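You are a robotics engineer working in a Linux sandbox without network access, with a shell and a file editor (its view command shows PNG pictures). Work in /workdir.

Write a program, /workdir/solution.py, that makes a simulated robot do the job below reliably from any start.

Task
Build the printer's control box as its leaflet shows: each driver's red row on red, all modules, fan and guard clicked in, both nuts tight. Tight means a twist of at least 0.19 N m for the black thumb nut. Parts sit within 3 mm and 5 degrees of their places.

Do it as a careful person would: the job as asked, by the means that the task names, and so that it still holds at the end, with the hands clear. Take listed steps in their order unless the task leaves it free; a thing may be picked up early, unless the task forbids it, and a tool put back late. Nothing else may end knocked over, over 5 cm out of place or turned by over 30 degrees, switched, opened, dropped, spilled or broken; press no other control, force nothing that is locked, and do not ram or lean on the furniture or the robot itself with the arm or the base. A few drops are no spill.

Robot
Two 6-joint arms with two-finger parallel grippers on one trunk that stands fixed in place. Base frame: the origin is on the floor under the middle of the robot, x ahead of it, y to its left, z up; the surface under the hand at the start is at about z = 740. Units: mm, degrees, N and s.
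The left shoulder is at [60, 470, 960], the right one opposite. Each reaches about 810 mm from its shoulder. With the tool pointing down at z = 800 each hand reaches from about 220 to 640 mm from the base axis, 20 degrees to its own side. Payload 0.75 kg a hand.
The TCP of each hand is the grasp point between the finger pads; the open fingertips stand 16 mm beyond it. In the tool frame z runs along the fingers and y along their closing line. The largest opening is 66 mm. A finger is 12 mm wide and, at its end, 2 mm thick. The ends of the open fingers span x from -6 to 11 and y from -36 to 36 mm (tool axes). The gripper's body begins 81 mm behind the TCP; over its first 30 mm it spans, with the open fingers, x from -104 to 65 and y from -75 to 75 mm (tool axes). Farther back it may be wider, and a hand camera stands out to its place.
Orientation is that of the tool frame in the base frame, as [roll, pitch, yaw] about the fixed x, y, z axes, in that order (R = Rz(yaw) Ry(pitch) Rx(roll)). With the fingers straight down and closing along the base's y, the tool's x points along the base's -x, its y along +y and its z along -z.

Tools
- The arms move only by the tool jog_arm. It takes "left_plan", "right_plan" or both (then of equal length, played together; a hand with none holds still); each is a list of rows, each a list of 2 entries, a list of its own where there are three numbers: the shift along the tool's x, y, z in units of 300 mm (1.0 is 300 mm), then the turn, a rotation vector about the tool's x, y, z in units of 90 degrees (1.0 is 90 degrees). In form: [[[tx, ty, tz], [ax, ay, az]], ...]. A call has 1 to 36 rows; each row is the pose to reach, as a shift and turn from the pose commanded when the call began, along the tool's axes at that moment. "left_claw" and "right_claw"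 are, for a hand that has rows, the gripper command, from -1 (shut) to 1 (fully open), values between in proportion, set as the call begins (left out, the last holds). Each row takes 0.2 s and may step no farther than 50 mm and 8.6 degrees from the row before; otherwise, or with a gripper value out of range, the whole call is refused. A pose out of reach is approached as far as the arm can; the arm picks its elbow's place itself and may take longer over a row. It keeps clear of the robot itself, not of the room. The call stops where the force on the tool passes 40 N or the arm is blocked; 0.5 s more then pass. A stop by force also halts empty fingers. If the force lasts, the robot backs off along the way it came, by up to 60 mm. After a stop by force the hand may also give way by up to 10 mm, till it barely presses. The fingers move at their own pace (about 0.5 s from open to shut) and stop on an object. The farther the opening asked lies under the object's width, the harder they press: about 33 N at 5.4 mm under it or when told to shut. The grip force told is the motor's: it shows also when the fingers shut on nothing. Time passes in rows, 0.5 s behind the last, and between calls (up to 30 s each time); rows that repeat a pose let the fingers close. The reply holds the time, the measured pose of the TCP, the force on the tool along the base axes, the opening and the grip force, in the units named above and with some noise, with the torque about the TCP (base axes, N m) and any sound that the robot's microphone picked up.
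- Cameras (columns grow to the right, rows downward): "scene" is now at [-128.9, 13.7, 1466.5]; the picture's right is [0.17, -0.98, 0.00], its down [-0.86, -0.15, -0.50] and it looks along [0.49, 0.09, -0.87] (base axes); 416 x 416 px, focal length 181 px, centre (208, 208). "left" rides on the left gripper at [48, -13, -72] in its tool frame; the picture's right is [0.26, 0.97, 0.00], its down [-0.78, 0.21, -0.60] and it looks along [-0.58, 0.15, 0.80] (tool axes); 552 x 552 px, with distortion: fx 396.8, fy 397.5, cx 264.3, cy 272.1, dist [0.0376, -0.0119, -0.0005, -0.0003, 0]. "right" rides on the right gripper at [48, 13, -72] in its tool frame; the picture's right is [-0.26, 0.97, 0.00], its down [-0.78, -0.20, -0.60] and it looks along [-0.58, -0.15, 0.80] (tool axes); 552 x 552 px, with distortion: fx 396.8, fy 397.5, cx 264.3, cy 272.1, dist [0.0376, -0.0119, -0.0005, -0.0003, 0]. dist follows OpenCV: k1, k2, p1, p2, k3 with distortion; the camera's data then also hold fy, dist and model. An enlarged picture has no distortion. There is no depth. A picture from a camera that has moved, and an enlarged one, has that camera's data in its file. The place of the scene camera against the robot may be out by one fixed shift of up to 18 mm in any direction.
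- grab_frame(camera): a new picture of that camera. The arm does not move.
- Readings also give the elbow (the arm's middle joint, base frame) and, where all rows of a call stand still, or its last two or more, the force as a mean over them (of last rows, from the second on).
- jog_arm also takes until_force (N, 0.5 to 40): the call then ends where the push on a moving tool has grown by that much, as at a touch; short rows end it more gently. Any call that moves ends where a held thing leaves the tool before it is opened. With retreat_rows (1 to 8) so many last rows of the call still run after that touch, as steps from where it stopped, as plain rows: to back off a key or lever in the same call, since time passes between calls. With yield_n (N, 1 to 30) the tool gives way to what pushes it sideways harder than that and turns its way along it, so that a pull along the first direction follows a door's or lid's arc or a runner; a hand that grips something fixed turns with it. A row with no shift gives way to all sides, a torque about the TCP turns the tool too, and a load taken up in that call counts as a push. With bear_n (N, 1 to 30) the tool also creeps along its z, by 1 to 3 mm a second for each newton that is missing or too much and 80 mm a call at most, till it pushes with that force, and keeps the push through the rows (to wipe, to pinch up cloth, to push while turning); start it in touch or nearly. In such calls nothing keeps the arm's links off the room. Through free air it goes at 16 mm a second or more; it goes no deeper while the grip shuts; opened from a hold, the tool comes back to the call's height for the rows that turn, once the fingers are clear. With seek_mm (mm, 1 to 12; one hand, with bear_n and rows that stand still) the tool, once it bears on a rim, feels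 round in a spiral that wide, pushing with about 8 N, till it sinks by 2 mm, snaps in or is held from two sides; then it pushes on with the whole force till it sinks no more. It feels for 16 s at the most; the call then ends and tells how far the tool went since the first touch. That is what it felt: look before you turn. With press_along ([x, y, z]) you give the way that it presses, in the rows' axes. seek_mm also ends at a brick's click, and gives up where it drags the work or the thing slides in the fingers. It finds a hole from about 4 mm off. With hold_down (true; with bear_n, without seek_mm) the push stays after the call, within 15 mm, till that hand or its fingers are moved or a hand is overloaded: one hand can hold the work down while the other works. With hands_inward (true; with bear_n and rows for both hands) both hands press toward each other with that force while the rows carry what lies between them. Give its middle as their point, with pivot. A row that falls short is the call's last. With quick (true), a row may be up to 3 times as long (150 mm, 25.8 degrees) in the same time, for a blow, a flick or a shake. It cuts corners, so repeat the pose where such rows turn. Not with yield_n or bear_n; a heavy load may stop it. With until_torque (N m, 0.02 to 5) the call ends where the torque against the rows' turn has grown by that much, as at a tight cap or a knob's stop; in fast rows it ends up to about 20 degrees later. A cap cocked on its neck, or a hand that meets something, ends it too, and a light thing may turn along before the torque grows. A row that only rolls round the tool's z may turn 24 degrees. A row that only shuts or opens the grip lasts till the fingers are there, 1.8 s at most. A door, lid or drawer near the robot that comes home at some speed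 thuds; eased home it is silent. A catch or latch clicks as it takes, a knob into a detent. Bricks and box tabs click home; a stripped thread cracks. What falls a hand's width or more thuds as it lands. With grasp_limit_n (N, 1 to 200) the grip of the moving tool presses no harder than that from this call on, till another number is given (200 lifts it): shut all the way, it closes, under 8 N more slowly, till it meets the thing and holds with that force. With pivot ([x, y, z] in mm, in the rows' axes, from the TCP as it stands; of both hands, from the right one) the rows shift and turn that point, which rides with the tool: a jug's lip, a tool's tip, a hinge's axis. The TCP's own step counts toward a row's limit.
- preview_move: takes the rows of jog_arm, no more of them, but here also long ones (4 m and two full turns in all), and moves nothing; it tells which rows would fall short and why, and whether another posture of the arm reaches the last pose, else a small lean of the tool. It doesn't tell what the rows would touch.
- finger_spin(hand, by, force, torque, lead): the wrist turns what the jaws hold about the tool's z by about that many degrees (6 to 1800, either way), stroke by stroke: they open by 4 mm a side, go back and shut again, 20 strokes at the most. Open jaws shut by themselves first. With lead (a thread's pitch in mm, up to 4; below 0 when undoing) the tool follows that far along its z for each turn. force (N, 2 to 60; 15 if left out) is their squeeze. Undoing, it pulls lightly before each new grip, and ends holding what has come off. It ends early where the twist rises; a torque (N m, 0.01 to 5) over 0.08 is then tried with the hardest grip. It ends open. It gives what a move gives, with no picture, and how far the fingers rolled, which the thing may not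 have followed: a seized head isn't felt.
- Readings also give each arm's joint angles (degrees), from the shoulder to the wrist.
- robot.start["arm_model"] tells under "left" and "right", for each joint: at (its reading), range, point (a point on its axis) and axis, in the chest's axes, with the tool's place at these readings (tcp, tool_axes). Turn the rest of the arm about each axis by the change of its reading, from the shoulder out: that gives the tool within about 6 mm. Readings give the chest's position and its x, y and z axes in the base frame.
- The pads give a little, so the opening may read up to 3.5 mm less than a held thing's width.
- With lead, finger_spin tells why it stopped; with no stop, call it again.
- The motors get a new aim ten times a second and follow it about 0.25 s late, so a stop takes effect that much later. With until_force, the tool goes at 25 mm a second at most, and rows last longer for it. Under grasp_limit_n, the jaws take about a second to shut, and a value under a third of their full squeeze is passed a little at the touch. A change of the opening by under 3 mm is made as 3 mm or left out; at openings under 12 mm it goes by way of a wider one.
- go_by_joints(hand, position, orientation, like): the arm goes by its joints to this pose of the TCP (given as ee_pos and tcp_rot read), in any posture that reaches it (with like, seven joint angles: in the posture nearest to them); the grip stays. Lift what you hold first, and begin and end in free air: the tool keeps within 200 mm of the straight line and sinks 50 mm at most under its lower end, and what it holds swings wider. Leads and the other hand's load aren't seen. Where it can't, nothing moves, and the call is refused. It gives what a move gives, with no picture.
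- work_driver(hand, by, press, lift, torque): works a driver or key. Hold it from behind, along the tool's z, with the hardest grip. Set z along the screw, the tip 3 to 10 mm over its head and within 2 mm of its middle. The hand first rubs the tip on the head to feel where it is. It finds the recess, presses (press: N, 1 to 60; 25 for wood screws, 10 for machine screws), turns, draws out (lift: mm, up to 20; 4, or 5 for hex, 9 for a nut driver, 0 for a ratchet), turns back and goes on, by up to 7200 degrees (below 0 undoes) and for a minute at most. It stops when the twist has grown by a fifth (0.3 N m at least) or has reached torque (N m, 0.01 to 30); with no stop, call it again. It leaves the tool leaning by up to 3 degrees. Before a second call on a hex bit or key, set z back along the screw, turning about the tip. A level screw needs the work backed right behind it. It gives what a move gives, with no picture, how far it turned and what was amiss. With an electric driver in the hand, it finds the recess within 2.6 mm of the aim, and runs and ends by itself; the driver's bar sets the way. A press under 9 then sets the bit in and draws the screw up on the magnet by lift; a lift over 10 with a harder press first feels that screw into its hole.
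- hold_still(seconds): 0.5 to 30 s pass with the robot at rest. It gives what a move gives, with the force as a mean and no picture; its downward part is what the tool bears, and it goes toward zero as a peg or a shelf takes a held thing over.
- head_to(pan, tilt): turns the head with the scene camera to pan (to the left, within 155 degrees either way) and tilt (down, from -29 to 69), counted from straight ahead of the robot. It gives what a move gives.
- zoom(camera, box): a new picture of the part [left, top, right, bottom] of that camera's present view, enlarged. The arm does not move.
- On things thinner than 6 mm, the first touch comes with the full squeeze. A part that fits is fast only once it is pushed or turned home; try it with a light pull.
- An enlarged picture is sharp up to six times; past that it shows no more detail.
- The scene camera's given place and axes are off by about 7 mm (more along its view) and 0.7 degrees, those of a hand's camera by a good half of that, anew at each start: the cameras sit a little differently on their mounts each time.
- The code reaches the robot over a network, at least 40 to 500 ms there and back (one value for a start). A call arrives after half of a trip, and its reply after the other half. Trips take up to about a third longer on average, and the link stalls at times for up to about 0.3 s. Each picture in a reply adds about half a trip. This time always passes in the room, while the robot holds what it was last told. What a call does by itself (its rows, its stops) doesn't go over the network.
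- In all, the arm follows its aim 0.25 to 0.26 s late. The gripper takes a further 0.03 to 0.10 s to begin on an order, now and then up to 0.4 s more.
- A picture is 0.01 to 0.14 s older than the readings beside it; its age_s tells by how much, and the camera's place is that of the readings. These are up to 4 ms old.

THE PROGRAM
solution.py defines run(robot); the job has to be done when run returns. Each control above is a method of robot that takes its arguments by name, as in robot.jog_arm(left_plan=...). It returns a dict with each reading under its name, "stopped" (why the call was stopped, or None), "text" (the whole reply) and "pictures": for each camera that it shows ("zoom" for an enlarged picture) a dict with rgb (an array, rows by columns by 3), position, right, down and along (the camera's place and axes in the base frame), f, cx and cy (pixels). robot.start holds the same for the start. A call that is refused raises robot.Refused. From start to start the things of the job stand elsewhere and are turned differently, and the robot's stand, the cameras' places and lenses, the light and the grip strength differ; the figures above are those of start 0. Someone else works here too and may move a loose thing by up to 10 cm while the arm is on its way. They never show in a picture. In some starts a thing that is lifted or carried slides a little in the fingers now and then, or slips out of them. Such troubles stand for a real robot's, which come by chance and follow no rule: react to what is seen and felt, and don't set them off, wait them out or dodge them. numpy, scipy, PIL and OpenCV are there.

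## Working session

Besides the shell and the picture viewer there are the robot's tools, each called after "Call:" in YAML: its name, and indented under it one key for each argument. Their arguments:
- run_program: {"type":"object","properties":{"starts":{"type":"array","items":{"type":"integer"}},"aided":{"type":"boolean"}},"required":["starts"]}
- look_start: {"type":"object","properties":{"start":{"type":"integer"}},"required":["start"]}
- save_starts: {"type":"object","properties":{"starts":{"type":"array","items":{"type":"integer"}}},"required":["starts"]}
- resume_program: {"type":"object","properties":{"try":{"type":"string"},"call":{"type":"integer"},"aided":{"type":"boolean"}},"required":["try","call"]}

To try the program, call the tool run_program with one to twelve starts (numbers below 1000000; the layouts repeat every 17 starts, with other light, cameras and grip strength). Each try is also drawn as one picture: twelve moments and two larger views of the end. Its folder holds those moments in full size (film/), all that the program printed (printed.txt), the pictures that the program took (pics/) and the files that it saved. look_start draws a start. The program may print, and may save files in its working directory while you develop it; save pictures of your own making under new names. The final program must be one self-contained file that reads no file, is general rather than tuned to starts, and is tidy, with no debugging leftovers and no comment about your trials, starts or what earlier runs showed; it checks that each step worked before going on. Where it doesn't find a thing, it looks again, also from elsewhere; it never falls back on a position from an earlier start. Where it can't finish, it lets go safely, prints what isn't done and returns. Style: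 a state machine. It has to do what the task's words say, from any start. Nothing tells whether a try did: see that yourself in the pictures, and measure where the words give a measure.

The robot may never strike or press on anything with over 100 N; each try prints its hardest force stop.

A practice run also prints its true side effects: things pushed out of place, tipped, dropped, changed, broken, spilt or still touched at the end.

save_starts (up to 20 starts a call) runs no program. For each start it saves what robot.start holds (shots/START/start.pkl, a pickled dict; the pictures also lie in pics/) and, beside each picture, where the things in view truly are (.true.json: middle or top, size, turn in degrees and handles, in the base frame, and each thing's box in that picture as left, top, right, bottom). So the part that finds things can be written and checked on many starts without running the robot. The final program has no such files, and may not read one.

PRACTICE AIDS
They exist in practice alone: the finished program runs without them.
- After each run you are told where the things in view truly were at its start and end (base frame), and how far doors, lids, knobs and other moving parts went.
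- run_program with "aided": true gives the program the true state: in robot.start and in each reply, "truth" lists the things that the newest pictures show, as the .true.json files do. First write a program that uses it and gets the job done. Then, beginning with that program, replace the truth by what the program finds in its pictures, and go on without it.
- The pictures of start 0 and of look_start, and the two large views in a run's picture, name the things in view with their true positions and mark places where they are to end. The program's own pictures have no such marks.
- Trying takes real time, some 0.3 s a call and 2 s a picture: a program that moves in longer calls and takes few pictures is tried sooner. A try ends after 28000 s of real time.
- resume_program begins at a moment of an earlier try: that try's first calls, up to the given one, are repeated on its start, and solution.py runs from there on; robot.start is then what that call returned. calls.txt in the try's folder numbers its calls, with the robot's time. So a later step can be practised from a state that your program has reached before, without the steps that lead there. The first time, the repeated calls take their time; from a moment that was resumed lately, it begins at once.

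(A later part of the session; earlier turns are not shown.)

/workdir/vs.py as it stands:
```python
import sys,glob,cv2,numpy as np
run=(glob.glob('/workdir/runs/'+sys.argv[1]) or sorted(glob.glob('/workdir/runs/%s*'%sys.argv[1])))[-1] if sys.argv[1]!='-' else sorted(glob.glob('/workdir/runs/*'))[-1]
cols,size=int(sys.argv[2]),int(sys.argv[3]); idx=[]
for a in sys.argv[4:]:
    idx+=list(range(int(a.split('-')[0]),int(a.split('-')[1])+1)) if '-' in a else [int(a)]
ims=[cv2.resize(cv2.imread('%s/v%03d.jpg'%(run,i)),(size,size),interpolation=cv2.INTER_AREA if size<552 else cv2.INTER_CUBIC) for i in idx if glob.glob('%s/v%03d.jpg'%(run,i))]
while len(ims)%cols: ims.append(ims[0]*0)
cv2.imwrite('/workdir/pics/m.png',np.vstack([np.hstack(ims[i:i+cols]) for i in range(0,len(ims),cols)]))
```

```bash
cd /workdir && cat src/f_arm.py; cat B; cat hooks.py
```

```text
# ---------------------------------------------------------------- the arms

JOINTS = [0, 1, 3, 4, 5, 6]
STRETCH, REACH, FOREARM, HAND_LENGTH = 606.0, 600.0, 300.0, 200.0
# The elbow's place, out and up from the shoulder, a little before the shoulder meets its stop.
LOWEST_ELBOW = (299.5, 62.0)
TIP = np.array([TIP_X, 0.0, TIP_Z])
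# How far the joints' zeros, the arm's foot and the fingers may lie from where they are read.
DOUBTS = np.r_[1.5, 1, 1, 3, 3, 3, 6, 6, 2, 0.3, 0.3, 2, 1, 2, 0.3, 0.3, 0.3]
# The joints' springs, in N m for a degree.
SPRINGS = np.array([2.0, 6.0, 10.0, 0.8, 1.8, 0.5])


class Trouble(Exception):
    """Something went other than planned."""


class Hopeless(Exception):
    """The job cannot be finished."""


def tool_axes(yaw, tilt=0.0):
    """The tool pointing down, leaning by tilt toward the compass direction yaw."""
    return rot((0, 0, yaw)) @ rot((0, -tilt, 0)) @ np.diag([-1.0, 1.0, -1.0])


class Linkage:
    """The joints of one arm, as their readings place the tool."""

    def __init__(self, model, chest):
        self.points = np.array(model['point'])[JOINTS] + chest
        self.axes = unit(np.array(model['axis'])[JOINTS])
        self.zero = np.array(model['at'])[JOINTS]
        self.low, self.high = np.array(model['range'])[JOINTS].T
        self.tool = pose(model['tcp'] + chest, Rotation.from_matrix(np.transpose(model['tool_axes'])).as_matrix())

    def chain(self, q):
        """The tool's pose, and a point on each joint's axis with the axis."""
        T, points, axes = np.eye(4), [], []
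        for point, axis, R in zip(self.points, self.axes, rot(self.axes * (q - self.zero)[:, None])):
            points.append(T[:3, :3] @ point + T[:3, 3])
            axes.append(T[:3, :3] @ axis)
            T = T @ pose(point - R @ point, R)
        return T @ self.tool, np.array(points), np.array(axes)

    def place(self, q):
        return self.chain(q)[0]

    def rates(self, q):
        """The tool's pose, and its step for a degree of each joint."""
        T, points, axes = self.chain(q)
        return T, np.vstack([np.cross(axes, T[:3, 3] - points).T * np.pi / 180, axes.T])

    def solve(self, target, q):
        for _ in range(30):
            T, J = self.rates(q)
            miss = between(T, target)
            if norm(miss) < 0.005:
                break
            step = np.linalg.solve(J.T @ J + 1e-3 * np.eye(6), J.T @ miss)
            q = q + step * min(1.0, 25 / np.abs(step).max())
        return q


class Arm:
    """One arm with its camera.  Poses are those of the true tool, as far as the calibration knows it."""

    def __init__(self, robot, name):
        self.robot, self.name, self.side = robot, name, 1 if name == 'left' else -1
        self.linkage = Linkage(robot.start['arm_model'][name], np.array(robot.start['chest position']))
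        self.shoulder, self.home = self.linkage.points[1], pose((220, 520 * self.side, 1080), tool_axes(0))
        self.errors, self.mount, self.clicked = np.zeros(len(DOUBTS)), MOUNTS[name], False
        self.read(robot.start)
        self.aim = self.linkage.place(self.q)

    def read(self, reply):
        name = self.name
        reading = pose(reply[name + '_ee_pos'], Rotation.from_euler('xyz', reply[name + '_tcp_rot'], degrees=True).as_matrix())
        self.q = self.linkage.solve(reading, np.array(reply[name + '_joint angles'])[JOINTS])
        self.gap, self.force = reply[name + '_finger_gap'], np.array(reply[name + '_force'])
        self.twist, self.reply = -reading[:3, 2] @ reply[name + '_torque'], reply

    def ends(self, errors):
        """The corrections at the arm's foot and at its fingers."""
        return (nudged(pose(self.shoulder), np.r_[errors[6:11], 0]) @ pose(-self.shoulder), nudged(np.eye(4), errors[11:]))

    def true(self, q, errors):
        foot, fingers = self.ends(errors)
        return foot @ self.linkage.place(q + errors[:6]) @ fingers

    @property
    def tool(self):
        return self.true(self.q, self.errors)

    pose = tool

    def joints(self, target, near):
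        foot, fingers = self.ends(self.errors)
        reading = inv(foot) @ target @ inv(fingers)
        wrist = apply(reading, (0, 0, -HAND_LENGTH)) - self.shoulder
        reading[:3, 3] -= unit(wrist) * max(norm(wrist) - REACH - 3, 0)
        return self.linkage.solve(reading, near + self.errors[:6]) - self.errors[:6]

    def spare(self, target):
        """How much farther out the wrist could go, with the tool at the target."""
        x, y, z = apply(target, (0, 0, -HAND_LENGTH)) - self.shoulder
        limit = LOWEST_ELBOW[0] + np.sqrt(max(FOREARM ** 2 - max(LOWEST_ELBOW[1] - z, 0) ** 2, 0))
        return min(limit, np.sqrt(max(REACH ** 2 - z ** 2, 0))) - np.hypot(x, y)

    def bend(self, target):
        """How far the wrist is bent down from the line of the forearm, with the tool at the target."""
        wrist = apply(target, (0, 0, -HAND_LENGTH)) - self.shoulder
        forearm = np.arcsin(unit(wrist)[2]) - np.arccos(min(norm(wrist) / STRETCH, 1))
        return np.degrees(forearm - np.arctan2(target[2, 2], target[:3, 2] @ unit(wrist * (1, 1, 0))))

    def bearing(self, point):
        return np.degrees(np.arctan2(point[1] - self.shoulder[1], point[0] - self.shoulder[0]))

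    def swivel(self, target):
        """How far the target is turned to the left from the arm's own plane."""
        return wrap(yaw_of(target @ pose(turn=tool_axes(0))) - self.bearing(target[:3, 3]))

    def posture(self, target):
        """The joints for the target, with the wrist bent downward and nothing wound up."""
        return self.joints(target, np.array([-self.side * self.bearing(target[:3, 3]), 30, 60, 0, 70, self.side * self.swivel(target)]))

    @property
    def wound(self):
        """How far the last joint is turned clockwise, as seen from behind."""
        return -self.side * self.q[5]

    def slack(self, q):
        """Gravity and friction keep each joint off its aim: the middle and half the width of that band."""
        T, points, axes = self.linkage.chain(q)
        elbow, hand = (np.array([points[2], apply(T, (0, 0, -160))]) - self.shoulder) @ np.cross(axes[1], UP)
        load = 0.0076 * elbow + 0.012 * hand
        low = np.array([-0.2, -0.35 - 0.3 * load, -0.75, -0.15, -0.25, -0.2])
        high = np.array([0.2, 0.3 - 0.075 * load, 0.15, 0.15, 0.25, 0.2])
        return (high + low) / 2, (high - low) / 2

    def lean(self):
        """Where each joint's aim lies in its band, from -1 to 1."""
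        middle, half = self.slack(self.q)
        return np.clip((self.linkage.solve(self.aim, self.q) - self.q - middle) / half, -1, 1)

    def anchor(self, lean):
        """Take the aim to lie at these places in the bands."""
        middle, half = self.slack(self.q)
        self.aim = self.linkage.place(self.q + middle + lean * half)

    def go_home(self):
        """Go out of the way by the joints, which also unwinds the wrist."""
        like = np.insert(self.posture(self.home), 2, 0).tolist()
        self.read(self.robot.go_by_joints(hand=self.name, position=self.home[:3, 3].tolist(), orientation=[180, 0, 180], like=like))
        self.anchor(0.0)

    def send(self, rows, aim, **options):
        """Play rows that end at this aim."""
        self.read(self.robot.jog_arm(**{self.name + '_plan': rows}, **options))
        for sound in re.findall(r'\b(snap|click|pop)\b', self.reply['text']):
            self.clicked = sound != 'pop'
        stopped = self.reply['stopped']
        self.aim = self.linkage.place(self.q) if stopped else aim
        if stopped and 'torque grew' not in stopped:
            raise Trouble(f'the {self.name} arm was {stopped}')

    def jog(self, aims, claw=None):
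        """Send the aims as rows."""
        path, last = [], self.aim
        for aim in aims:
            step = between(last, aim)
            count = int(max(norm(step[:3]) / 49, norm(step[3:]) / 8.4)) + 1
            path += [nudged(last, step * (k + 1) / count) for k in range(count)]
            last = aim
        options = {} if claw is None else {self.name + '_claw': float(np.clip(claw / 33 - 1, -1, 1))}
        for first in range(0, len(path), 36):
            steps = [inv(self.aim) @ aim for aim in path[first:first + 36]]
            self.send([[(step[:3, 3] / 300).tolist(), (rotvec(step) / 90).tolist()] for step in steps], self.aim @ steps[-1], **options)

    def claw(self, gap):
        self.jog([self.aim] * 2, gap)

    def move(self, *targets, pace=40.0, claw=None, free=True):
        """Go through the targets along straight lines, at about pace mm a row; free means that nothing is touched."""
        start, q, lean, aims = self.tool, self.q, self.lean(), []
        for target in targets:
            step, before = between(start, target), q
            swing = self.posture(target) - before if norm(step[3:]) > 20 else np.zeros(6)
            count = int(1.3 * max(norm(step[:3]), 6 * norm(step[3:]), 6 * np.abs(swing).max()) / pace) + 2
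            for time in np.arange(1, count + 1) / count:
                share = time * time * (3 - 2 * time)
                T = nudged(start, step * share)
                if swing.any():
                    T[:3, :3] = self.true(before + swing * share, self.errors)[:3, :3]
                last, q = q, self.joints(T, q)
                lean = np.clip(lean + (q - last) / 0.15, -1, 1)
                middle, half = self.slack(q)
                aims.append(self.linkage.place(q + middle + lean * half))
            aims.append(aims[-1])
            start = target
        self.jog(aims, claw)
        if free:
            self.anchor(np.where((self.q - before) * lean > 0.7, lean, self.lean()))

    def slide(self, step, pace=6.0):
        """Shift the aim without a turn: joints that keep their direction then follow it exactly."""
        count = int(norm(step) / pace) + 1
        self.jog([shift(*step * min(k / count, 1)) @ self.aim for k in range(1, count + 2)])

    def slant(self, target, height, drop=0.0):
        """A pose over the target, from which no joint has to turn back on the way to it and drop mm farther down."""
        wrist = apply(target, (0, 0, -HAND_LENGTH)) - self.shoulder
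        out, span = unit(wrist * (1, 1, 0)), norm(wrist)
        rise, bend = wrist[2] / span, np.sqrt(max(STRETCH ** 2 - span ** 2, 0)) / span
        outside = np.clip(0.5 * bend - rise, 0, 0.36) if drop > 9 and rise > 0.09 else -0.3 - max(rise, 0.06)
        return shift(*height * UP + min(height, 36) * (0.32 * self.side * np.cross(UP, out) + outside * out)) @ target

    def miss(self, target, point):
        return apply(target, point) - apply(self.tool, point)

    def hover(self, target, drop=0.0):
        over = self.slant(target, 22, drop)
        self.move(self.slant(target, 38, drop), over, pace=20)
        if norm(self.miss(over, TIP)) > 30:
            raise Trouble(f'the {self.name} arm did not get there')

    def close_in(self, target, point, drop=0.0):
        """Come down the slant till a point of the tool is where the target has it.  Gives the miss sideways."""
        short = shift(*(self.slant(target, 1, drop) - target)[:2, 3]) @ target
        for height in (11, 5, 1.8, 0):
            self.slide(self.miss(self.slant(short, height, drop), point))
        return norm(self.miss(short, point)[:2])

    def wiggle(self, force, point, width, twist, rows=20, ramp=3):
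        """Have the joints' springs push a point of the tool straight down, while waist and wrist stir it by width mm."""
        T, J = self.linkage.rates(self.q)
        middle, half = self.slack(self.q)
        sink = J[2] + np.radians(np.cross(J[3:].T, T[:3, :3] @ point)[:, 2])
        push = between(self.aim, self.linkage.place(self.q + middle + half * (0, 1, 0, 0, 0, 0) - force * np.degrees(sink) / 1000 / SPRINGS))
        swing = half + np.r_[width / np.linalg.norm(J[:3, :5], axis=0).clip(1), twist]
        outward = unit((T[:2, 3] - self.shoulder[:2]) @ J[:2, 3:5])
        steps = []
        for k in range(1, rows + 1):
            stir = np.r_[np.sin(0.9 * k), 0, 0, outward * np.cos(0.9 * k), np.sin(1.3 * k)] * np.clip(min((k - 2) / 8, (rows - k) / 3), 0, 1)
            steps.append(push * min(k / ramp, 1) + J @ (swing * stir))
        self.jog([nudged(self.aim, step) for step in steps])

    def roll(self, angle, pace, lead=0.0, **options):
        """Turn the last joint, clockwise as seen from behind, and advance by lead.  Tells whether it got all the way."""
        count = int(abs(angle) / pace) + 1
        shares = np.minimum(np.arange(1, count + 3) / count, 1).tolist()
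        self.send([[[0, 0, lead / 300 * share], [0, 0, angle / 90 * share]] for share in shares], self.aim @ flat(0, 0, lead, angle), **options)
        return not self.reply['stopped']

    def rest(self, claw=None, lean=0.0):
        """Take the strain out of the joints, so that the hand stays put.  With lean up to 1 it tends downward."""
        middle, half = self.slack(self.q)
        step = between(self.aim, self.linkage.place(self.q + middle + half * (0, lean, 0, 0, 0, 0)))
        self.jog([nudged(self.aim, step * share) for share in (0.5, 1)], claw)

    def shot(self):
        return self.robot.zoom(camera=self.name, box=[0, 0, 552, 552])['pictures']['zoom']

    def picture(self):
        reply = self.robot.zoom(camera=self.name, box=[0, 0, 552, 552])
        if self.name + '_ee_pos' in reply:
            self.read(reply)
        pic = Picture(reply['pictures']['zoom'], self.tool @ self.mount)
        hide_fingers(pic, self.tool, self.gap)
        return pic

    def vantage(self, target, *points):
        """A pose well over the target, drawn back till the camera has the points in view, with the wrist kept bent."""
        across = np.cross(UP, unit((target[:3, 3] - self.shoulder) * (1, 1, 0)))
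        for dip in range(0, 31, 2):
            T = nudged(self.slant(target, 70), np.r_[0, 0, 0, dip * across])
            back = unit(T[:3, 0] * (1, 1, 0))
            T = shift(*back * max(apply(inv(T), points)[:, 0].max() - 10, 0) / (back @ T[:3, 0])) @ T
            if self.bend(T) > 16:
                break
        return T

    def viewpoint(self, point, heading, tilt, distance):
        """The pose from which the camera has the point just ahead of the fingertips."""
        R = tool_axes(heading, tilt)
        sight = unit(np.array([TIP_X + 16, 0, TIP_Z]) - self.mount[:3, 3])
        return pose(point - R @ (self.mount[:3, 3] + distance * sight), R)


def calibrate(arms, sightings):
    """Fit the arms' errors and the things' places to the sightings: (arm, joints, thing, its pose in the tool frame)."""
    things = list(dict.fromkeys(thing for _, _, thing, _ in sightings))
    count = len(DOUBTS) * len(arms)

    def unpack(x):
        places = {thing: thing.pose @ flat(a, b, 0, yaw) for thing, (a, b, yaw) in zip(things, x[count:].reshape(-1, 3))}
        return dict(zip(arms, x[:count].reshape(len(arms), -1))), places

    def misfit(x):
        errors, places = unpack(x)
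        misses = [between(places[thing], arm.true(q, errors[arm]) @ seen) / (0.5, 0.5, 0.5, 0.25, 0.25, 0.15)
                  for arm, q, thing, seen in sightings]
        return np.r_[np.ravel(misses), x / np.r_[np.tile(DOUBTS, len(arms)), np.tile((8, 8, 2), len(things))]]

    start = np.r_[np.ravel([arm.errors for arm in arms]), np.zeros(3 * len(things))]
    errors, places = unpack(least_squares(misfit, start, loss='soft_l1', xtol=1e-3, max_nfev=10).x)
    for arm in arms:
        arm.errors = errors[arm]
    return places
#!/bin/bash
# B RUN CALL [extra python]  -> resume build ; B -> fresh build
cd /workdir
if [ -z "$1" ] || [ "$1" = "-" ]; then (cat src/*.py hooks.py; echo "$2"; echo "def run(robot):
    job=JOB[0]=Job(Counting(robot)); drive(job,job.begin,globals().get('UNTIL'))") > solution.py
else (cat src/*.py hooks.py; echo "RESUME=('$( [ -d runs/$1 ] && echo $1 || basename $(ls -d runs/$1*|tail -1))',$2)"; echo "$3"; cat x9.py) > solution.py; fi
python -c "import solution" && rm -f log.txt

# ======== development hooks (not part of the final program)
import pickle,io,os,sys,time
np.set_printoptions(precision=2,suppress=True,linewidth=200)
SHOTS=[]; CALLS=[0]; TRUTH=[]; JOB=[None]; FOCUS=[]
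_LOG=open('log.txt','w',buffering=1)
import builtins
def log(*a): builtins.print(*a,file=_LOG)
class Counting:
    def __init__(s,r): s.__dict__['r']=r
    def __getattr__(s,k):
        v=getattr(s.r,k)
        if k in('start','Refused') or not callable(v): return v
        def f(**a):
            CALLS[0]+=1; r=v(**a)
            extra=[l for l in r['text'].split('\n') if not l.startswith(('time_s','left_','right_','chest','head pan','left joints','right joints','stops so far'))]
            if k!='zoom' and extra: log('   <%d %s>'%(CALLS[0],k),' | '.join(extra)[:700])
            if 'truth' in r: TRUTH[:]=r['truth']
            return r
        return f
def draw(pic,things,im=None,col=(0,255,255)):
    if im is None: im=pic.rgb.copy(); im[pic.clear==0,2]|=48
    try:
        P=visible_edges(pic,things,4)[0]
        for u in pic.project(things[0][1],P): im[int(round(u[1])),int(round(u[0]))]=col
    except Exception as e: pass
    return im
def keep(im,text=''):
    im=np.ascontiguousarray(im); cv2.putText(im,'%d c%d %s'%(len(SHOTS),CALLS[0],text),(3,14),0,.5,(255,255,0),1)
    cv2.imwrite('v%03d.jpg'%len(SHOTS),im[...,::-1],[1,93]); SHOTS.append(1); return len(SHOTS)-1
_locate=locate
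def locate(pic,things,doubt,spread,*a,**k):
    t0=time.time(); T,s=_locate(pic,things,doubt,spread,*a,**k); t0=time.time()-t0
    n=keep(draw(pic,[(things[0][0],T)]+list(things[1:])),'%.2f'%s)
    log('   v%d c%d %s doubt %g share %.2f moved'%(n,CALLS[0],sys._getframe(1).f_code.co_name,doubt,s),between(things[0][1],T),'%.1fs'%t0)
    return T,s
def _wrap(name):
    f=getattr(Arm,name)
    def g(s,*a,**k):
        try: return f(s,*a,**k)
        finally:
            held=[t for t in JOB[0].things if t.base is s] if JOB[0] else []
            x=''
            if name=='move': x='err %s'%between(a[-1],s.tool)
            elif name=='close_in': FOCUS[:]=a; x='miss %s askew %s'%(s.miss(*a[:2]),between(a[0],s.tool)[3:])
            elif a: x=str(a[0])
            if held and JOB[0].place and norm(JOB[0].proud())<80: x+=' proud %s'%JOB[0].proud()
            if name=='roll': x+=' q %.1f twist %.2f'%(s.q[5],s.twist)
            log(' c%d %s %s %s F%s gap %.1f/%.0f'%(CALLS[0],s.name[0],name,x,np.round(s.force,0),s.gap,s.reply[s.name+'_grip_force']))
    setattr(Arm,name,g)
for _n in ('wiggle','move','slide','roll','close_in','rest','claw'): _wrap(_n)
_GL={}
def _globals():
    if not _GL:
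        for k,m in enumerate(MODULES): _GL['m%d'%k]=m
        _GL.update(DRIVER=DRIVER,TERMINAL=TERMINAL,SLEEVE=SLEEVE,NUT=NUT)
        for k,v in list(globals().items()):
            if isinstance(v,type) and v.__module__==__name__: _GL['c'+k]=v
    return _GL
def save_state(job,name):
    class P(pickle.Pickler):
        def persistent_id(s,o):
            if isinstance(o,Counting): return 'robot'
            for k,v in _globals().items():
                if o is v: return k
    with open('state_%d.pkl'%CALLS[0],'wb') as f: P(f).dump((job,CALLS[0]))
    log('== state',name,'at call',CALLS[0])
def load_state(path,robot):
    class U(pickle.Unpickler):
        def persistent_load(s,k): return robot if k=='robot' else _globals()[k]
    job,CALLS[0]=U(open(path,'rb')).load(); JOB[0]=job; return job

def snapshot(job):
    for a in job.arms: keep(a.picture().rgb.copy(),a.name)
    for a in job.arms: job.park(a)
    keep(job.overview().rgb.copy())
_print=builtins.print
def print(*a): _print('c%d'%CALLS[0],*a); log('TROUBLE',*a)
def drive(job,state,until=None):
    t0=time.time()
    while state:
        n=state.__name__
        if n in('choose','offer','approach','screw','recover','search','refind','regrip','retake'): job._next=n; save_state(job,n)
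        name=job.part.name
        log('--',n,name, '%s tilt %.0f %s'%(job.arm.name[0],180-tilt_of(job.grip),'' if job.place is job.part.place else 'stage' if job.place else 'fetch') if n=='approach' else '','@%.0fs'%(time.time()-t0) if n=='choose' else '')
        if until and until(job,n): return
        if n=='give_up':
            try: keep(job.arm.picture().rgb.copy())
            except Exception: pass
            if job.part in job.modules and not job.holding():
                job.arm.claw(66); job.park(job.arm); keep(job.overview().rgb.copy())
                job.part.fitted=True; job.things.remove(job.part); job.part.put(None,shift(0,0,0)); state=job.choose; continue
        state=job.advance(state)
    _print('done %.0fs'%(time.time()-t0))
_search=search
def search(pic,shape,starts,reach,play=0.1):
    t0=time.time(); T,m=_search(pic,shape,starts,reach,play)
    log('   search merit %.2f'%m, None if T is None else (T[:3,3],round(yaw_of(T)),round(tilt_of(T))),'%.1fs'%(time.time()-t0)); return T,m
def UPGRADE(j):
    "bring a job pickled by an older source up to date"
    if not hasattr(j,'take'): j.take=j.grasp if j.place else j.fetch
    if not hasattr(j,'opening'): j.opening=j.part.opening if j.place else 66
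    for t in j.parts: t.straddle=min(t.top-1.5,40)
    if not hasattr(j,'searches'): j.searches=collections.Counter()
    for t in j.things:
        if np.ndim(t.stand)==0:
            t.stand=shift(z=t.stand); t.play=1.0; t.yaws=range(-45,46,15)
    for t in j.nuts: t.shape=NUT; t.yaws=[0]
    for t in j.sleeves: t.shape=SLEEVE; t.yaws=[0]
    for t in j.modules: t.yaws=range(-180,181,15)
    for t in j.modules[-2:]: t.shape=TERMINAL
    j.things[0].shape=stand_shape(); j.fan.floor=12.5
```

```bash
cd /workdir && cat S; ls runs | tail -20; for r in runs/076_start*; do echo $r $(grep -c '^-- retry' $r/log.txt) retries $(grep -c '^-- back_off' $r/log.txt) backoffs $(grep -c TROUBLE $r/log.txt) troubles; grep '^-- retry' $r/log.txt | sort | uniq -c | tr '\n' ';'; echo; done
```

```text
#!/bin/bash
# short summary of a run's log
./L $1 | awk '/^-- approach/{printf "\n%s |",substr($0,13)} /^-- back_off/{printf " BACK"} /^-- (recover|put_back|refind|search|retry|fetch)/{printf " %s",toupper($2)} /TROUBLE/{printf " {%s}",$0} /close_in/{match($0,/miss \[[^]]*\]/); printf " %s m%s",$1,substr($0,RSTART+5,RLENGTH-5)} /^-- (lower|back_off)/{match(last,/proud \[[^]]*\]/); if(!w) printf " e%s",substr(last,RSTART+6,RLENGTH-6)} /proud/{last=$0; w=/wiggle|close_in/} /wiggle/{match($0,/proud \[[^]]*\]/); printf " w%s",substr($0,RSTART+6,RLENGTH-6)} /heard|stopped/{sub(/^ *<[0-9]+ [a-z_]+> /,""); printf " <%s>",substr($0,1,60); h=1} / bear /{if(h){match($0,/proud.*\] gap/); printf " %s",substr($0,RSTART+6,RLENGTH-10)}; h=0} / release doubt/{match($0,/share.*\]/); printf " => %s",substr($0,RSTART+6,RLENGTH-6)} END{print ""}' | sed -E 's/(\.[0-9])[0-9]/\1/g; s/moved //'
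068_start128
069_start128
070_start128
071_start128
072_start128
073_start128
074_start128
075_start125
076_start129
076_start130
076_start131
076_start132
076_start133
076_start134
076_start135
076_start136
076_start137
076_start138
076_start139
076_start140
runs/076_start129 0 retries 1 backoffs 1 troubles

runs/076_start130 1 retries 4 backoffs 1 troubles
      1 -- retry driver 1  ;
runs/076_start131 0 retries 4 backoffs 2 troubles

runs/076_start132 1 retries 4 backoffs 1 troubles
      1 -- retry left sleeve  ;
runs/076_start133 0 retries 7 backoffs 1 troubles

runs/076_start134 2 retries 9 backoffs 1 troubles
      1 -- retry left sleeve  ;      1 -- retry radio module  ;
runs/076_start135 13 retries 16 backoffs 1 troubles
      5 -- retry driver 1  ;      4 -- retry fan guard  ;      4 -- retry right sleeve  ;
runs/076_start136 1 retries 6 backoffs 2 troubles
      1 -- retry left nut  ;
runs/076_start137 0 retries 3 backoffs 1 troubles

runs/076_start138 2 retries 11 backoffs 1 troubles
      1 -- retry driver 3  ;      1 -- retry right terminal block  ;
runs/076_start139 1 retries 5 backoffs 1 troubles
      1 -- retry right sleeve  ;
runs/076_start140 0 retries 2 backoffs 1 troubles
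```

```bash
cd /workdir && awk '/^-- approach driver 1/{p=1} /^-- approach driver 2/{p=0} p' runs/076_start135/log.txt | cut -c1-170 | head -130
```

```text
-- approach driver 1 r tilt 21  
 c105 r move err [ 0.75 -0.33  1.1  -0.12 -0.61  0.14] F[4. 1. 4.] gap 29.0/0
   v32 c106 look doubt 20 share 0.83 moved [-0.29  0.42  0.19 -0.14 -0.14 -0.07] 0.3s
 c107 r move err [-2.08 -0.84 -0.77 -0.39  0.41  0.24] F[-16. -10.   4.] gap 29.0/0
   v33 c108 look doubt 3 share 0.79 moved [-0.14 -0.04  0.39 -0.2  -0.13  0.02] 0.3s
-- grasp driver 1  
 c109 r slide [  4.13   6.86 -10.09] F[-17. -11.   4.] gap 29.0/0
 c110 r slide [ 0.79  2.36 -7.26] F[-17. -10.   4.] gap 29.0/0
 c111 r slide [ 0.74  1.76 -4.99] F[-17. -11.   4.] gap 29.0/0
 c112 r rest  F[-0. -0. -1.] gap 13.8/32
-- lift driver 1  
 c113 r move err [ 0.09  0.27 -0.07  0.02  0.2  -0.08] F[ 0.  1. -7.] gap 13.8/34
   v34 c114 look_in_hand doubt 2 share 0.53 moved [ 1.36  0.05 -1.63 -0.03  0.04 -0.07] 0.2s
   v35 c114 look doubt 3 share 0.88 moved [ 0.12  0.2   0.23 -0.21 -0.03  0.  ] 0.2s
-- carry driver 1  
 c115 r move err [-0.1  -0.34 -0.26 -0.   -0.04  0.15] F[2. 3. 5.] gap 13.8/33
   v36 c116 look_in_hand doubt 2 share 0.46 moved [ 0.06  0.01 -0.16 -0.05 -0.03  0.11] 0.2s
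   v37 c116 look doubt 10 share 0.73 moved [-0.86 -0.04  0.23  0.12  0.02 -0.19] 0.3s
== state offer at call 116
-- offer driver 1  
 c117 r move err [ 0.52 -0.04 -0.55 -0.04 -0.01 -0.35] proud [10.52  2.04 27.97] F[-12. -18.   2.] gap 13.8/34
   v38 c118 look_in_hand doubt 2 share 0.53 moved [ 0.18 -0.03 -0.35  0.09  0.08 -0.1 ] 0.2s
   v39 c118 look doubt 2 share 0.67 moved [-0.39  0.21  0.46 -0.01  0.09 -0.03] 0.2s
 c119 r slide [ -1.85   5.24 -10.54] proud [ 5.36  1.58 18.29] F[ -9. -16.   3.] gap 13.8/33
 c120 r slide [-1.32  2.44 -6.79] proud [ 3.05  0.48 11.11] F[-11. -18.   4.] gap 13.8/33
 c121 r slide [-0.4  1.7 -2.8] proud [ 2.03 -0.23  8.12] F[-10. -19.   3.] gap 13.8/33
 c122 r slide [ 0.2   1.57 -1.62] proud [-0.72  0.82  6.44] F[-12. -21.   3.] gap 13.8/33
 c122 r close_in miss [-0.84 -0.77  0.06] askew [ 0.17 -0.38 -0.03] proud [-0.72  0.82  6.44] F[-12. -21.   3.] gap 13.8/33
-- back_off driver 1  
 c123 r rest  proud [-1.6   1.53  8.04] F[ 6. 10. -0.] gap 13.8/33
 c124 r move err [ 0.97  0.1   2.4   0.   -0.08 -0.09] proud [-1.66  2.5  28.44] F[-3. -3. -7.] gap 13.8/33
== state offer at call 124
-- offer driver 1  
 c125 r move err [ 0.22 -0.37 -2.14  0.09 -0.02  0.02] proud [10.82  1.71 26.36] F[-10. -18.   3.] gap 13.8/33
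   v40 c126 look_in_hand doubt 2 share 0.47 moved [ 0.11 -0.02 -0.26  0.12 -0.18 -0.15] 0.2s
   v41 c126 look doubt 2 share 0.67 moved [ 0.1  -0.18  0.78 -0.06  0.07  0.03] 0.2s
 c127 r slide [-1.06  4.77 -8.51] proud [ 5.24  0.89 17.75] F[ -9. -16.   4.] gap 13.8/33
 c128 r slide [-0.58  2.29 -6.25] proud [ 2.74 -0.21 11.47] F[-10. -19.   3.] gap 13.8/33
 c129 r slide [ 0.34  1.35 -3.18] proud [2.02 0.22 8.38] F[-10. -19.   3.] gap 13.8/33
 c130 r slide [-0.22  1.48 -1.88] proud [-0.05  0.    6.6 ] F[-11. -19.   2.] gap 13.8/33
 c130 r close_in miss [-0.   -0.12 -0.1 ] askew [ 0.6  -0.03 -0.09] proud [-0.05  0.    6.6 ] F[-11. -19.   2.] gap 13.8/33
-- press driver 1  
 c131 r slide [-0.  -0.  -1.5] proud [-0.16  0.01  5.4 ] F[ -9. -17.   3.] gap 13.8/33
 c132 r wiggle 8 proud [ 0.17 -0.92  1.51] F[-3. -4.  6.] gap 13.8/33
 c133 r wiggle 12 proud [ 0.39 -0.58  0.32] F[-3. -2. 12.] gap 13.8/33
 c134 r wiggle 16 proud [ 0.38 -0.46  0.32] F[ 8. 15. 16.] gap 13.8/33
 c135 r wiggle 20 proud [ 0.4  -0.34  0.34] F[ 2.  4. 21.] gap 13.8/34
 c136 r wiggle 24 proud [ 0.52 -0.47  0.34] F[-6. -9. 18.] gap 13.8/32
 c137 r wiggle 28 proud [ 0.79 -0.47  0.14] F[-3. -3. 20.] gap 13.8/33
-- retry driver 1  
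-- back_off driver 1  
 c138 r rest  proud [ 0.52 -0.87  0.75] F[ 1.  0. -1.] gap 13.8/33
 c139 r move err [-0.44  0.27 -0.32 -0.09  0.2   0.02] proud [ 0.29 -1.41 24.48] F[-1.  0. -7.] gap 13.8/33
== state offer at call 139
-- offer driver 1  
 c140 r move err [ 0.92  0.9   0.83  0.02 -0.02  0.15] proud [ 9.64  2.47 29.32] F[ -9. -16.   3.] gap 13.8/33
   v42 c141 look_in_hand doubt 2 share 0.48 moved [-0.44 -0.09  0.1   0.06 -1.01 -0.68] 0.2s
   v43 c141 look doubt 2 share 0.67 moved [ 0.29  0.03  0.66 -0.09  0.09 -0.2 ] 0.2s
 c142 r slide [ -1.37   2.96 -11.85] proud [ 6.21  0.49 16.96] F[-11. -19.   2.] gap 13.8/33
 c143 r slide [-0.2   3.24 -5.46] proud [ 3.13 -0.11 11.29] F[-11. -19.   3.] gap 13.8/33
 c144 r slide [ 0.22  1.71 -2.99] proud [ 1.48 -0.69  8.61] F[-11. -20.   3.] gap 13.8/33
 c145 r slide [ 0.72  0.93 -2.11] proud [0.04 0.01 6.42] F[-11. -20.   5.] gap 13.8/33
 c145 r close_in miss [-0.02 -0.06  0.08] askew [ 0.87 -0.12  0.85] proud [0.04 0.01 6.42] F[-11. -20.   5.] gap 13.8/33
-- press driver 1  
 c146 r slide [-0.  -0.  -1.5] proud [-0.17  0.02  5.12] F[-10. -18.   4.] gap 13.8/33
 c147 r wiggle 8 proud [ 0.31 -0.6   1.4 ] F[1. 3. 6.] gap 13.8/33
 c148 r wiggle 12 proud [ 0.27 -0.76  1.09] F[-2. -2. 12.] gap 13.8/33
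 c149 r wiggle 16 proud [ 0.16 -1.07  0.28] F[-0.  1. 13.] gap 13.8/33
 c150 r wiggle 20 proud [ 0.22 -0.96  0.06] F[ 2.  5. 17.] gap 13.8/33
 c151 r wiggle 24 proud [ 0.14 -0.9  -0.07] F[-6. -9. 16.] gap 13.8/33
 c152 r wiggle 28 proud [ 0.06 -0.83 -0.29] F[-5. -6. 19.] gap 13.8/33
-- retry driver 1  
-- back_off driver 1  
 c153 r rest  proud [-0.63 -0.9  -0.48] F[12. 19.  1.] gap 13.8/33
 c154 r move err [-0.33 -1.34 -0.49 -0.1  -0.08 -0.19] proud [ 0.78 -1.29 24.31] F[-1. -3. -7.] gap 13.8/33
== state offer at call 154
-- offer driver 1  
 c155 r move err [-1.09  0.94 -0.47 -0.04  0.02 -0.09] proud [ 9.64 -0.59 28.01] F[-11. -18.   3.] gap 13.8/34
   v44 c156 look_in_hand doubt 2 share 0.53 moved [-0.17  0.1  -0.89 -0.04 -0.55 -0.02] 0.2s
   v45 c156 look doubt 2 share 0.69 moved [-0.18  0.05  0.55 -0.06 -0.   -0.13] 0.2s
 c157 r slide [  0.29   4.39 -11.4 ] proud [ 6.39  1.02 17.72] F[-12. -19.   3.] gap 13.8/33
 c158 r slide [-1.74  3.43 -6.23] proud [ 2.14 -0.33 11.57] F[-12. -21.   3.] gap 13.8/33
 c159 r slide [-0.53  0.74 -3.27] proud [ 1.3  -0.81  8.88] F[-11. -19.   3.] gap 13.8/33
 c160 r slide [-0.19  0.77 -2.38] proud [ 0.31 -1.47  6.39] F[-10. -18.   4.] gap 13.8/33
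 c160 r close_in miss [0.42 0.27 0.11] askew [-0.34  0.41 -0.36] proud [ 0.31 -1.47  6.39] F[-10. -18.   4.] gap 13.8/33
-- press driver 1  
 c161 r slide [-0.  -0.  -1.5] proud [ 0.29 -1.57  4.98] F[-10. -18.   4.] gap 13.8/33
 c162 r wiggle 8 proud [ 0.51 -3.28  0.89] F[-10. -14.   5.] gap 13.8/33
 c163 r wiggle 12 proud [ 0.4  -3.17  0.58] F[-3. -5. 10.] gap 13.8/33
 c164 r wiggle 16 proud [ 0.31 -3.04  0.47] F[ 9. 14. 18.] gap 13.8/33
 c165 r wiggle 20 proud [ 0.41 -2.98  0.46] F[ 6. 10. 19.] gap 13.8/33
 c166 r wiggle 24 proud [ 0.6  -2.98  0.45] F[-6. -9. 18.] gap 13.8/34
 c167 r wiggle 28 proud [ 0.58 -2.95  0.25] F[ 5.  9. 24.] gap 13.8/33
-- retry driver 1  
-- back_off driver 1  
 c168 r rest  proud [ 0.29 -3.39  0.24] F[ 6. 12. -2.] gap 13.8/33
 c169 r move err [ 1.08 -0.95 -0.29 -0.11 -0.37 -0.18] proud [ 1.35 -2.21 24.52] F[ 1. -1. -8.] gap 13.8/33
== state offer at call 169
-- offer driver 1  
 c170 r move err [-1.23  1.2   1.2   0.18  0.28  0.31] proud [10.14  1.53 29.69] F[-10. -16.   3.] gap 13.8/33
   v46 c171 look_in_hand doubt 2 share 0.46 moved [-0.67 -0.03 -0.45  0.07 -0.92 -0.32] 0.2s
   v47 c171 look doubt 2 share 0.68 moved [ 0.05  0.05  0.7  -0.08  0.03  0.06] 0.2s
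 c172 r slide [  0.37   2.85 -11.85] proud [ 7.4   1.46 17.36] F[-11. -18.   4.] gap 13.8/34
 c173 r slide [ 0.09  3.53 -5.87] proud [ 2.76  2.57 11.9 ] F[-10. -17.   2.] gap 13.8/33
 c174 r slide [-1.14  0.35 -3.6 ] proud [1.9  1.6  9.21] F[ -7. -14.   4.] gap 13.8/33
 c175 r slide [-0.3   0.37 -2.71] proud [0.73 1.18 7.62] F[ -6. -10.   4.] gap 13.8/33
 c175 r close_in miss [ 0.05 -0.32 -1.12] askew [ 0.86 -0.05  0.44] proud [0.73 1.18 7.62] F[ -6. -10.   4.] gap 13.8/33
-- press driver 1  
 c176 r slide [-0.  -0.  -1.5] proud [0.81 1.08 6.11] F[ -7. -12.   4.] gap 13.8/33
 c177 r wiggle 8 proud [ 0.02 -2.76  0.15] F[5. 8. 9.] gap 13.8/33
-- retry driver 1  
-- back_off driver 1  
 c178 r rest  proud [-0.33 -2.68  0.16] F[ 2.  3. -3.] gap 13.8/33
 c179 r move err [ 0.18  0.84  1.37  0.3  -0.09 -0.29] proud [-1.25 -2.45 26.18] F[ 4.  6. -7.] gap 13.8/33
== state offer at call 179
-- offer driver 1  
 c180 r move err [-0.26  0.72 -1.24  0.06  0.08  0.01] proud [ 7.87  1.02 27.24] F[-12. -22.   2.] gap 13.8/33
   v48 c181 look_in_hand doubt 2 share 0.47 moved [-0.69  0.   -0.4   0.09 -0.96 -0.38] 0.2s
   v49 c181 look doubt 2 share 0.69 moved [-0.07 -0.27  0.47 -0.03  0.04 -0.07] 0.2s
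 c182 r slide [-0.59  3.57 -9.9 ] proud [ 5.06 -0.21 17.63] F[-11. -20.   2.] gap 13.8/33
 c183 r slide [ 0.21  4.13 -6.13] proud [-0.28 -0.39 11.07] F[-12. -21.   2.] gap 13.8/33
 c184 r slide [ 0.27  0.29 -2.78] proud [-0.59  0.02  8.28] F[-12. -22.   3.] gap 13.8/33
 c185 r slide [-0.29  0.81 -1.78] proud [-0.98 -0.37  7.28] F[ -9. -16.   3.] gap 13.8/34
 c185 r close_in miss [ 0.03  0.93 -0.78] askew [-0.25  0.15  0.25] proud [-0.98 -0.37  7.28] F[ -9. -16.   3.] gap 13.8/34
-- press driver 1  
 c186 r slide [-0.  -0.  -1.5] proud [-1.21 -0.5   5.19] F[ -9. -17.   3.] gap 13.8/33
 c187 r wiggle 8 proud [ 0.   -2.95  0.5 ] F[-6. -7.  3.] gap 13.8/33
-- retry driver 1  
-- back_off driver 1  
 c188 r rest  proud [-0.2  -3.04  0.4 ] F[ 2.  6. -3.] gap 13.8/33
```

```bash
cd /workdir && awk '/^-- approach driver 1/{p=1} /^-- approach driver 2/{p=0} p' runs/076_start135/log.txt | cut -c1-170 | sed -n 131,170p; python vs.py 076_start135 3 520 38 42 44 48 50 52
```

```text
 c189 r move err [-2.44 -0.74 -0.59 -0.39  0.02  0.45] proud [ 0.62 -5.53 24.22] F[-2. -1. -8.] gap 13.8/33
== state offer at call 189
-- offer driver 1  
 c190 r move err [-1.24  1.18  1.26  0.05  0.13 -0.06] proud [11.1  -0.84 29.76] F[-11. -19.   2.] gap 13.8/33
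   v50 c191 look_in_hand doubt 2 share 0.52 moved [-0.7  -0.02 -0.44  0.14 -1.24 -0.44] 0.2s
   v51 c191 look doubt 2 share 0.68 moved [ 0.07  0.16  0.66 -0.04  0.02  0.  ] 0.3s
 c192 r slide [  0.44   3.65 -12.11] proud [ 8.8  -0.08 16.72] F[-10. -18.   3.] gap 13.8/33
 c193 r slide [-0.79  4.03 -5.22] proud [ 2.93 -0.04 11.47] F[-13. -21.   2.] gap 13.8/33
 c194 r slide [-0.93 -0.35 -3.17] proud [ 1.74 -0.45 11.48] F[-3. -5.  4.] gap 13.8/33
 c195 r slide [-0.65 -0.7  -4.98] proud [ 1.24 -0.24  7.57] F[4. 5. 3.] gap 13.8/33
 c195 r close_in miss [-0.96 -0.76 -1.07] askew [ 0.91 -0.3  -0.29] proud [ 1.24 -0.24  7.57] F[4. 5. 3.] gap 13.8/33
-- back_off driver 1  
 c196 r rest  proud [ 0.78 -0.41  6.57] F[ 6. 10. -2.] gap 13.8/33
 c197 r move err [ 0.08  0.14 -1.22  0.1   0.01 -0.27] proud [ 0.62 -0.34 23.58] F[-0. -1. -7.] gap 13.8/33
== state offer at call 197
-- offer driver 1  
 c198 r move err [-1.9   0.19  0.68 -0.08 -0.37  0.11] proud [12.12 -1.32 29.17] F[-10. -19.   2.] gap 13.8/33
   v52 c199 look_in_hand doubt 2 share 0.48 moved [-0.69 -0.04 -0.35  0.08 -0.84 -0.47] 0.2s
   v53 c199 look doubt 2 share 0.69 moved [ 0.1   0.04  0.53 -0.08  0.01  0.  ] 0.3s
 c200 r slide [  0.88   4.65 -11.76] proud [ 8.41  0.54 17.38] F[-10. -19.   3.] gap 13.8/33
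 c201 r slide [-1.45  3.69 -5.89] proud [ 4.26 -0.62 11.03] F[ -9. -17.   4.] gap 13.8/33
 c202 r slide [-0.43  1.09 -2.73] proud [ 2.22 -1.06  8.55] F[-11. -20.   3.] gap 13.8/33
 c203 r slide [-0.08 -0.07 -2.05] proud [ 1.77 -0.66  8.84] F[-5. -9.  3.] gap 13.8/33
 c203 r close_in miss [-0.58 -0.09 -2.34] askew [-0.15 -0.51  0.08] proud [ 1.77 -0.66  8.84] F[-5. -9.  3.] gap 13.8/33
-- press driver 1  
 c204 r slide [-0.  -0.  -1.5] proud [ 1.55 -0.45  6.84] F[ -6. -10.   4.] gap 13.8/33
 c205 r wiggle 8 proud [ 3.15 -0.81  1.15] F[-4. -3.  5.] gap 13.8/33
 c206 r wiggle 12 proud [ 3.   -0.02  0.97] F[ 0.  2. 12.] gap 13.8/33
   <207 jog_arm> heard: snap
 c207 r wiggle 16 proud [ 3.01 -0.18  0.29] F[ 0.  3. 14.] gap 13.8/33
-- release driver 1  
 c208 r rest  proud [ 2.93 -0.36  0.4 ] F[-12. -19.   3.] gap 13.8/33
 c209 r claw 28.8 proud [ 3.46  0.44 -2.11] F[2. 4. 3.] gap 28.8/0
 c210 r move err [ 2.92 -1.1  -0.95 -0.37  0.19 -0.08] F[14. 24. -3.] gap 28.8/0
   v54 c211 look doubt 6 share 0.66 moved [ 0.77  0.    1.21 -0.06 -0.32 -0.04] 0.3s
   v55 c211 seated doubt 2 share 0.85 moved [-0.02 -0.11  0.49  0.19  0.01  0.61] 0.2s
== state choose at call 211
-- choose driver 1  @611s
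== state approach at call 211
```

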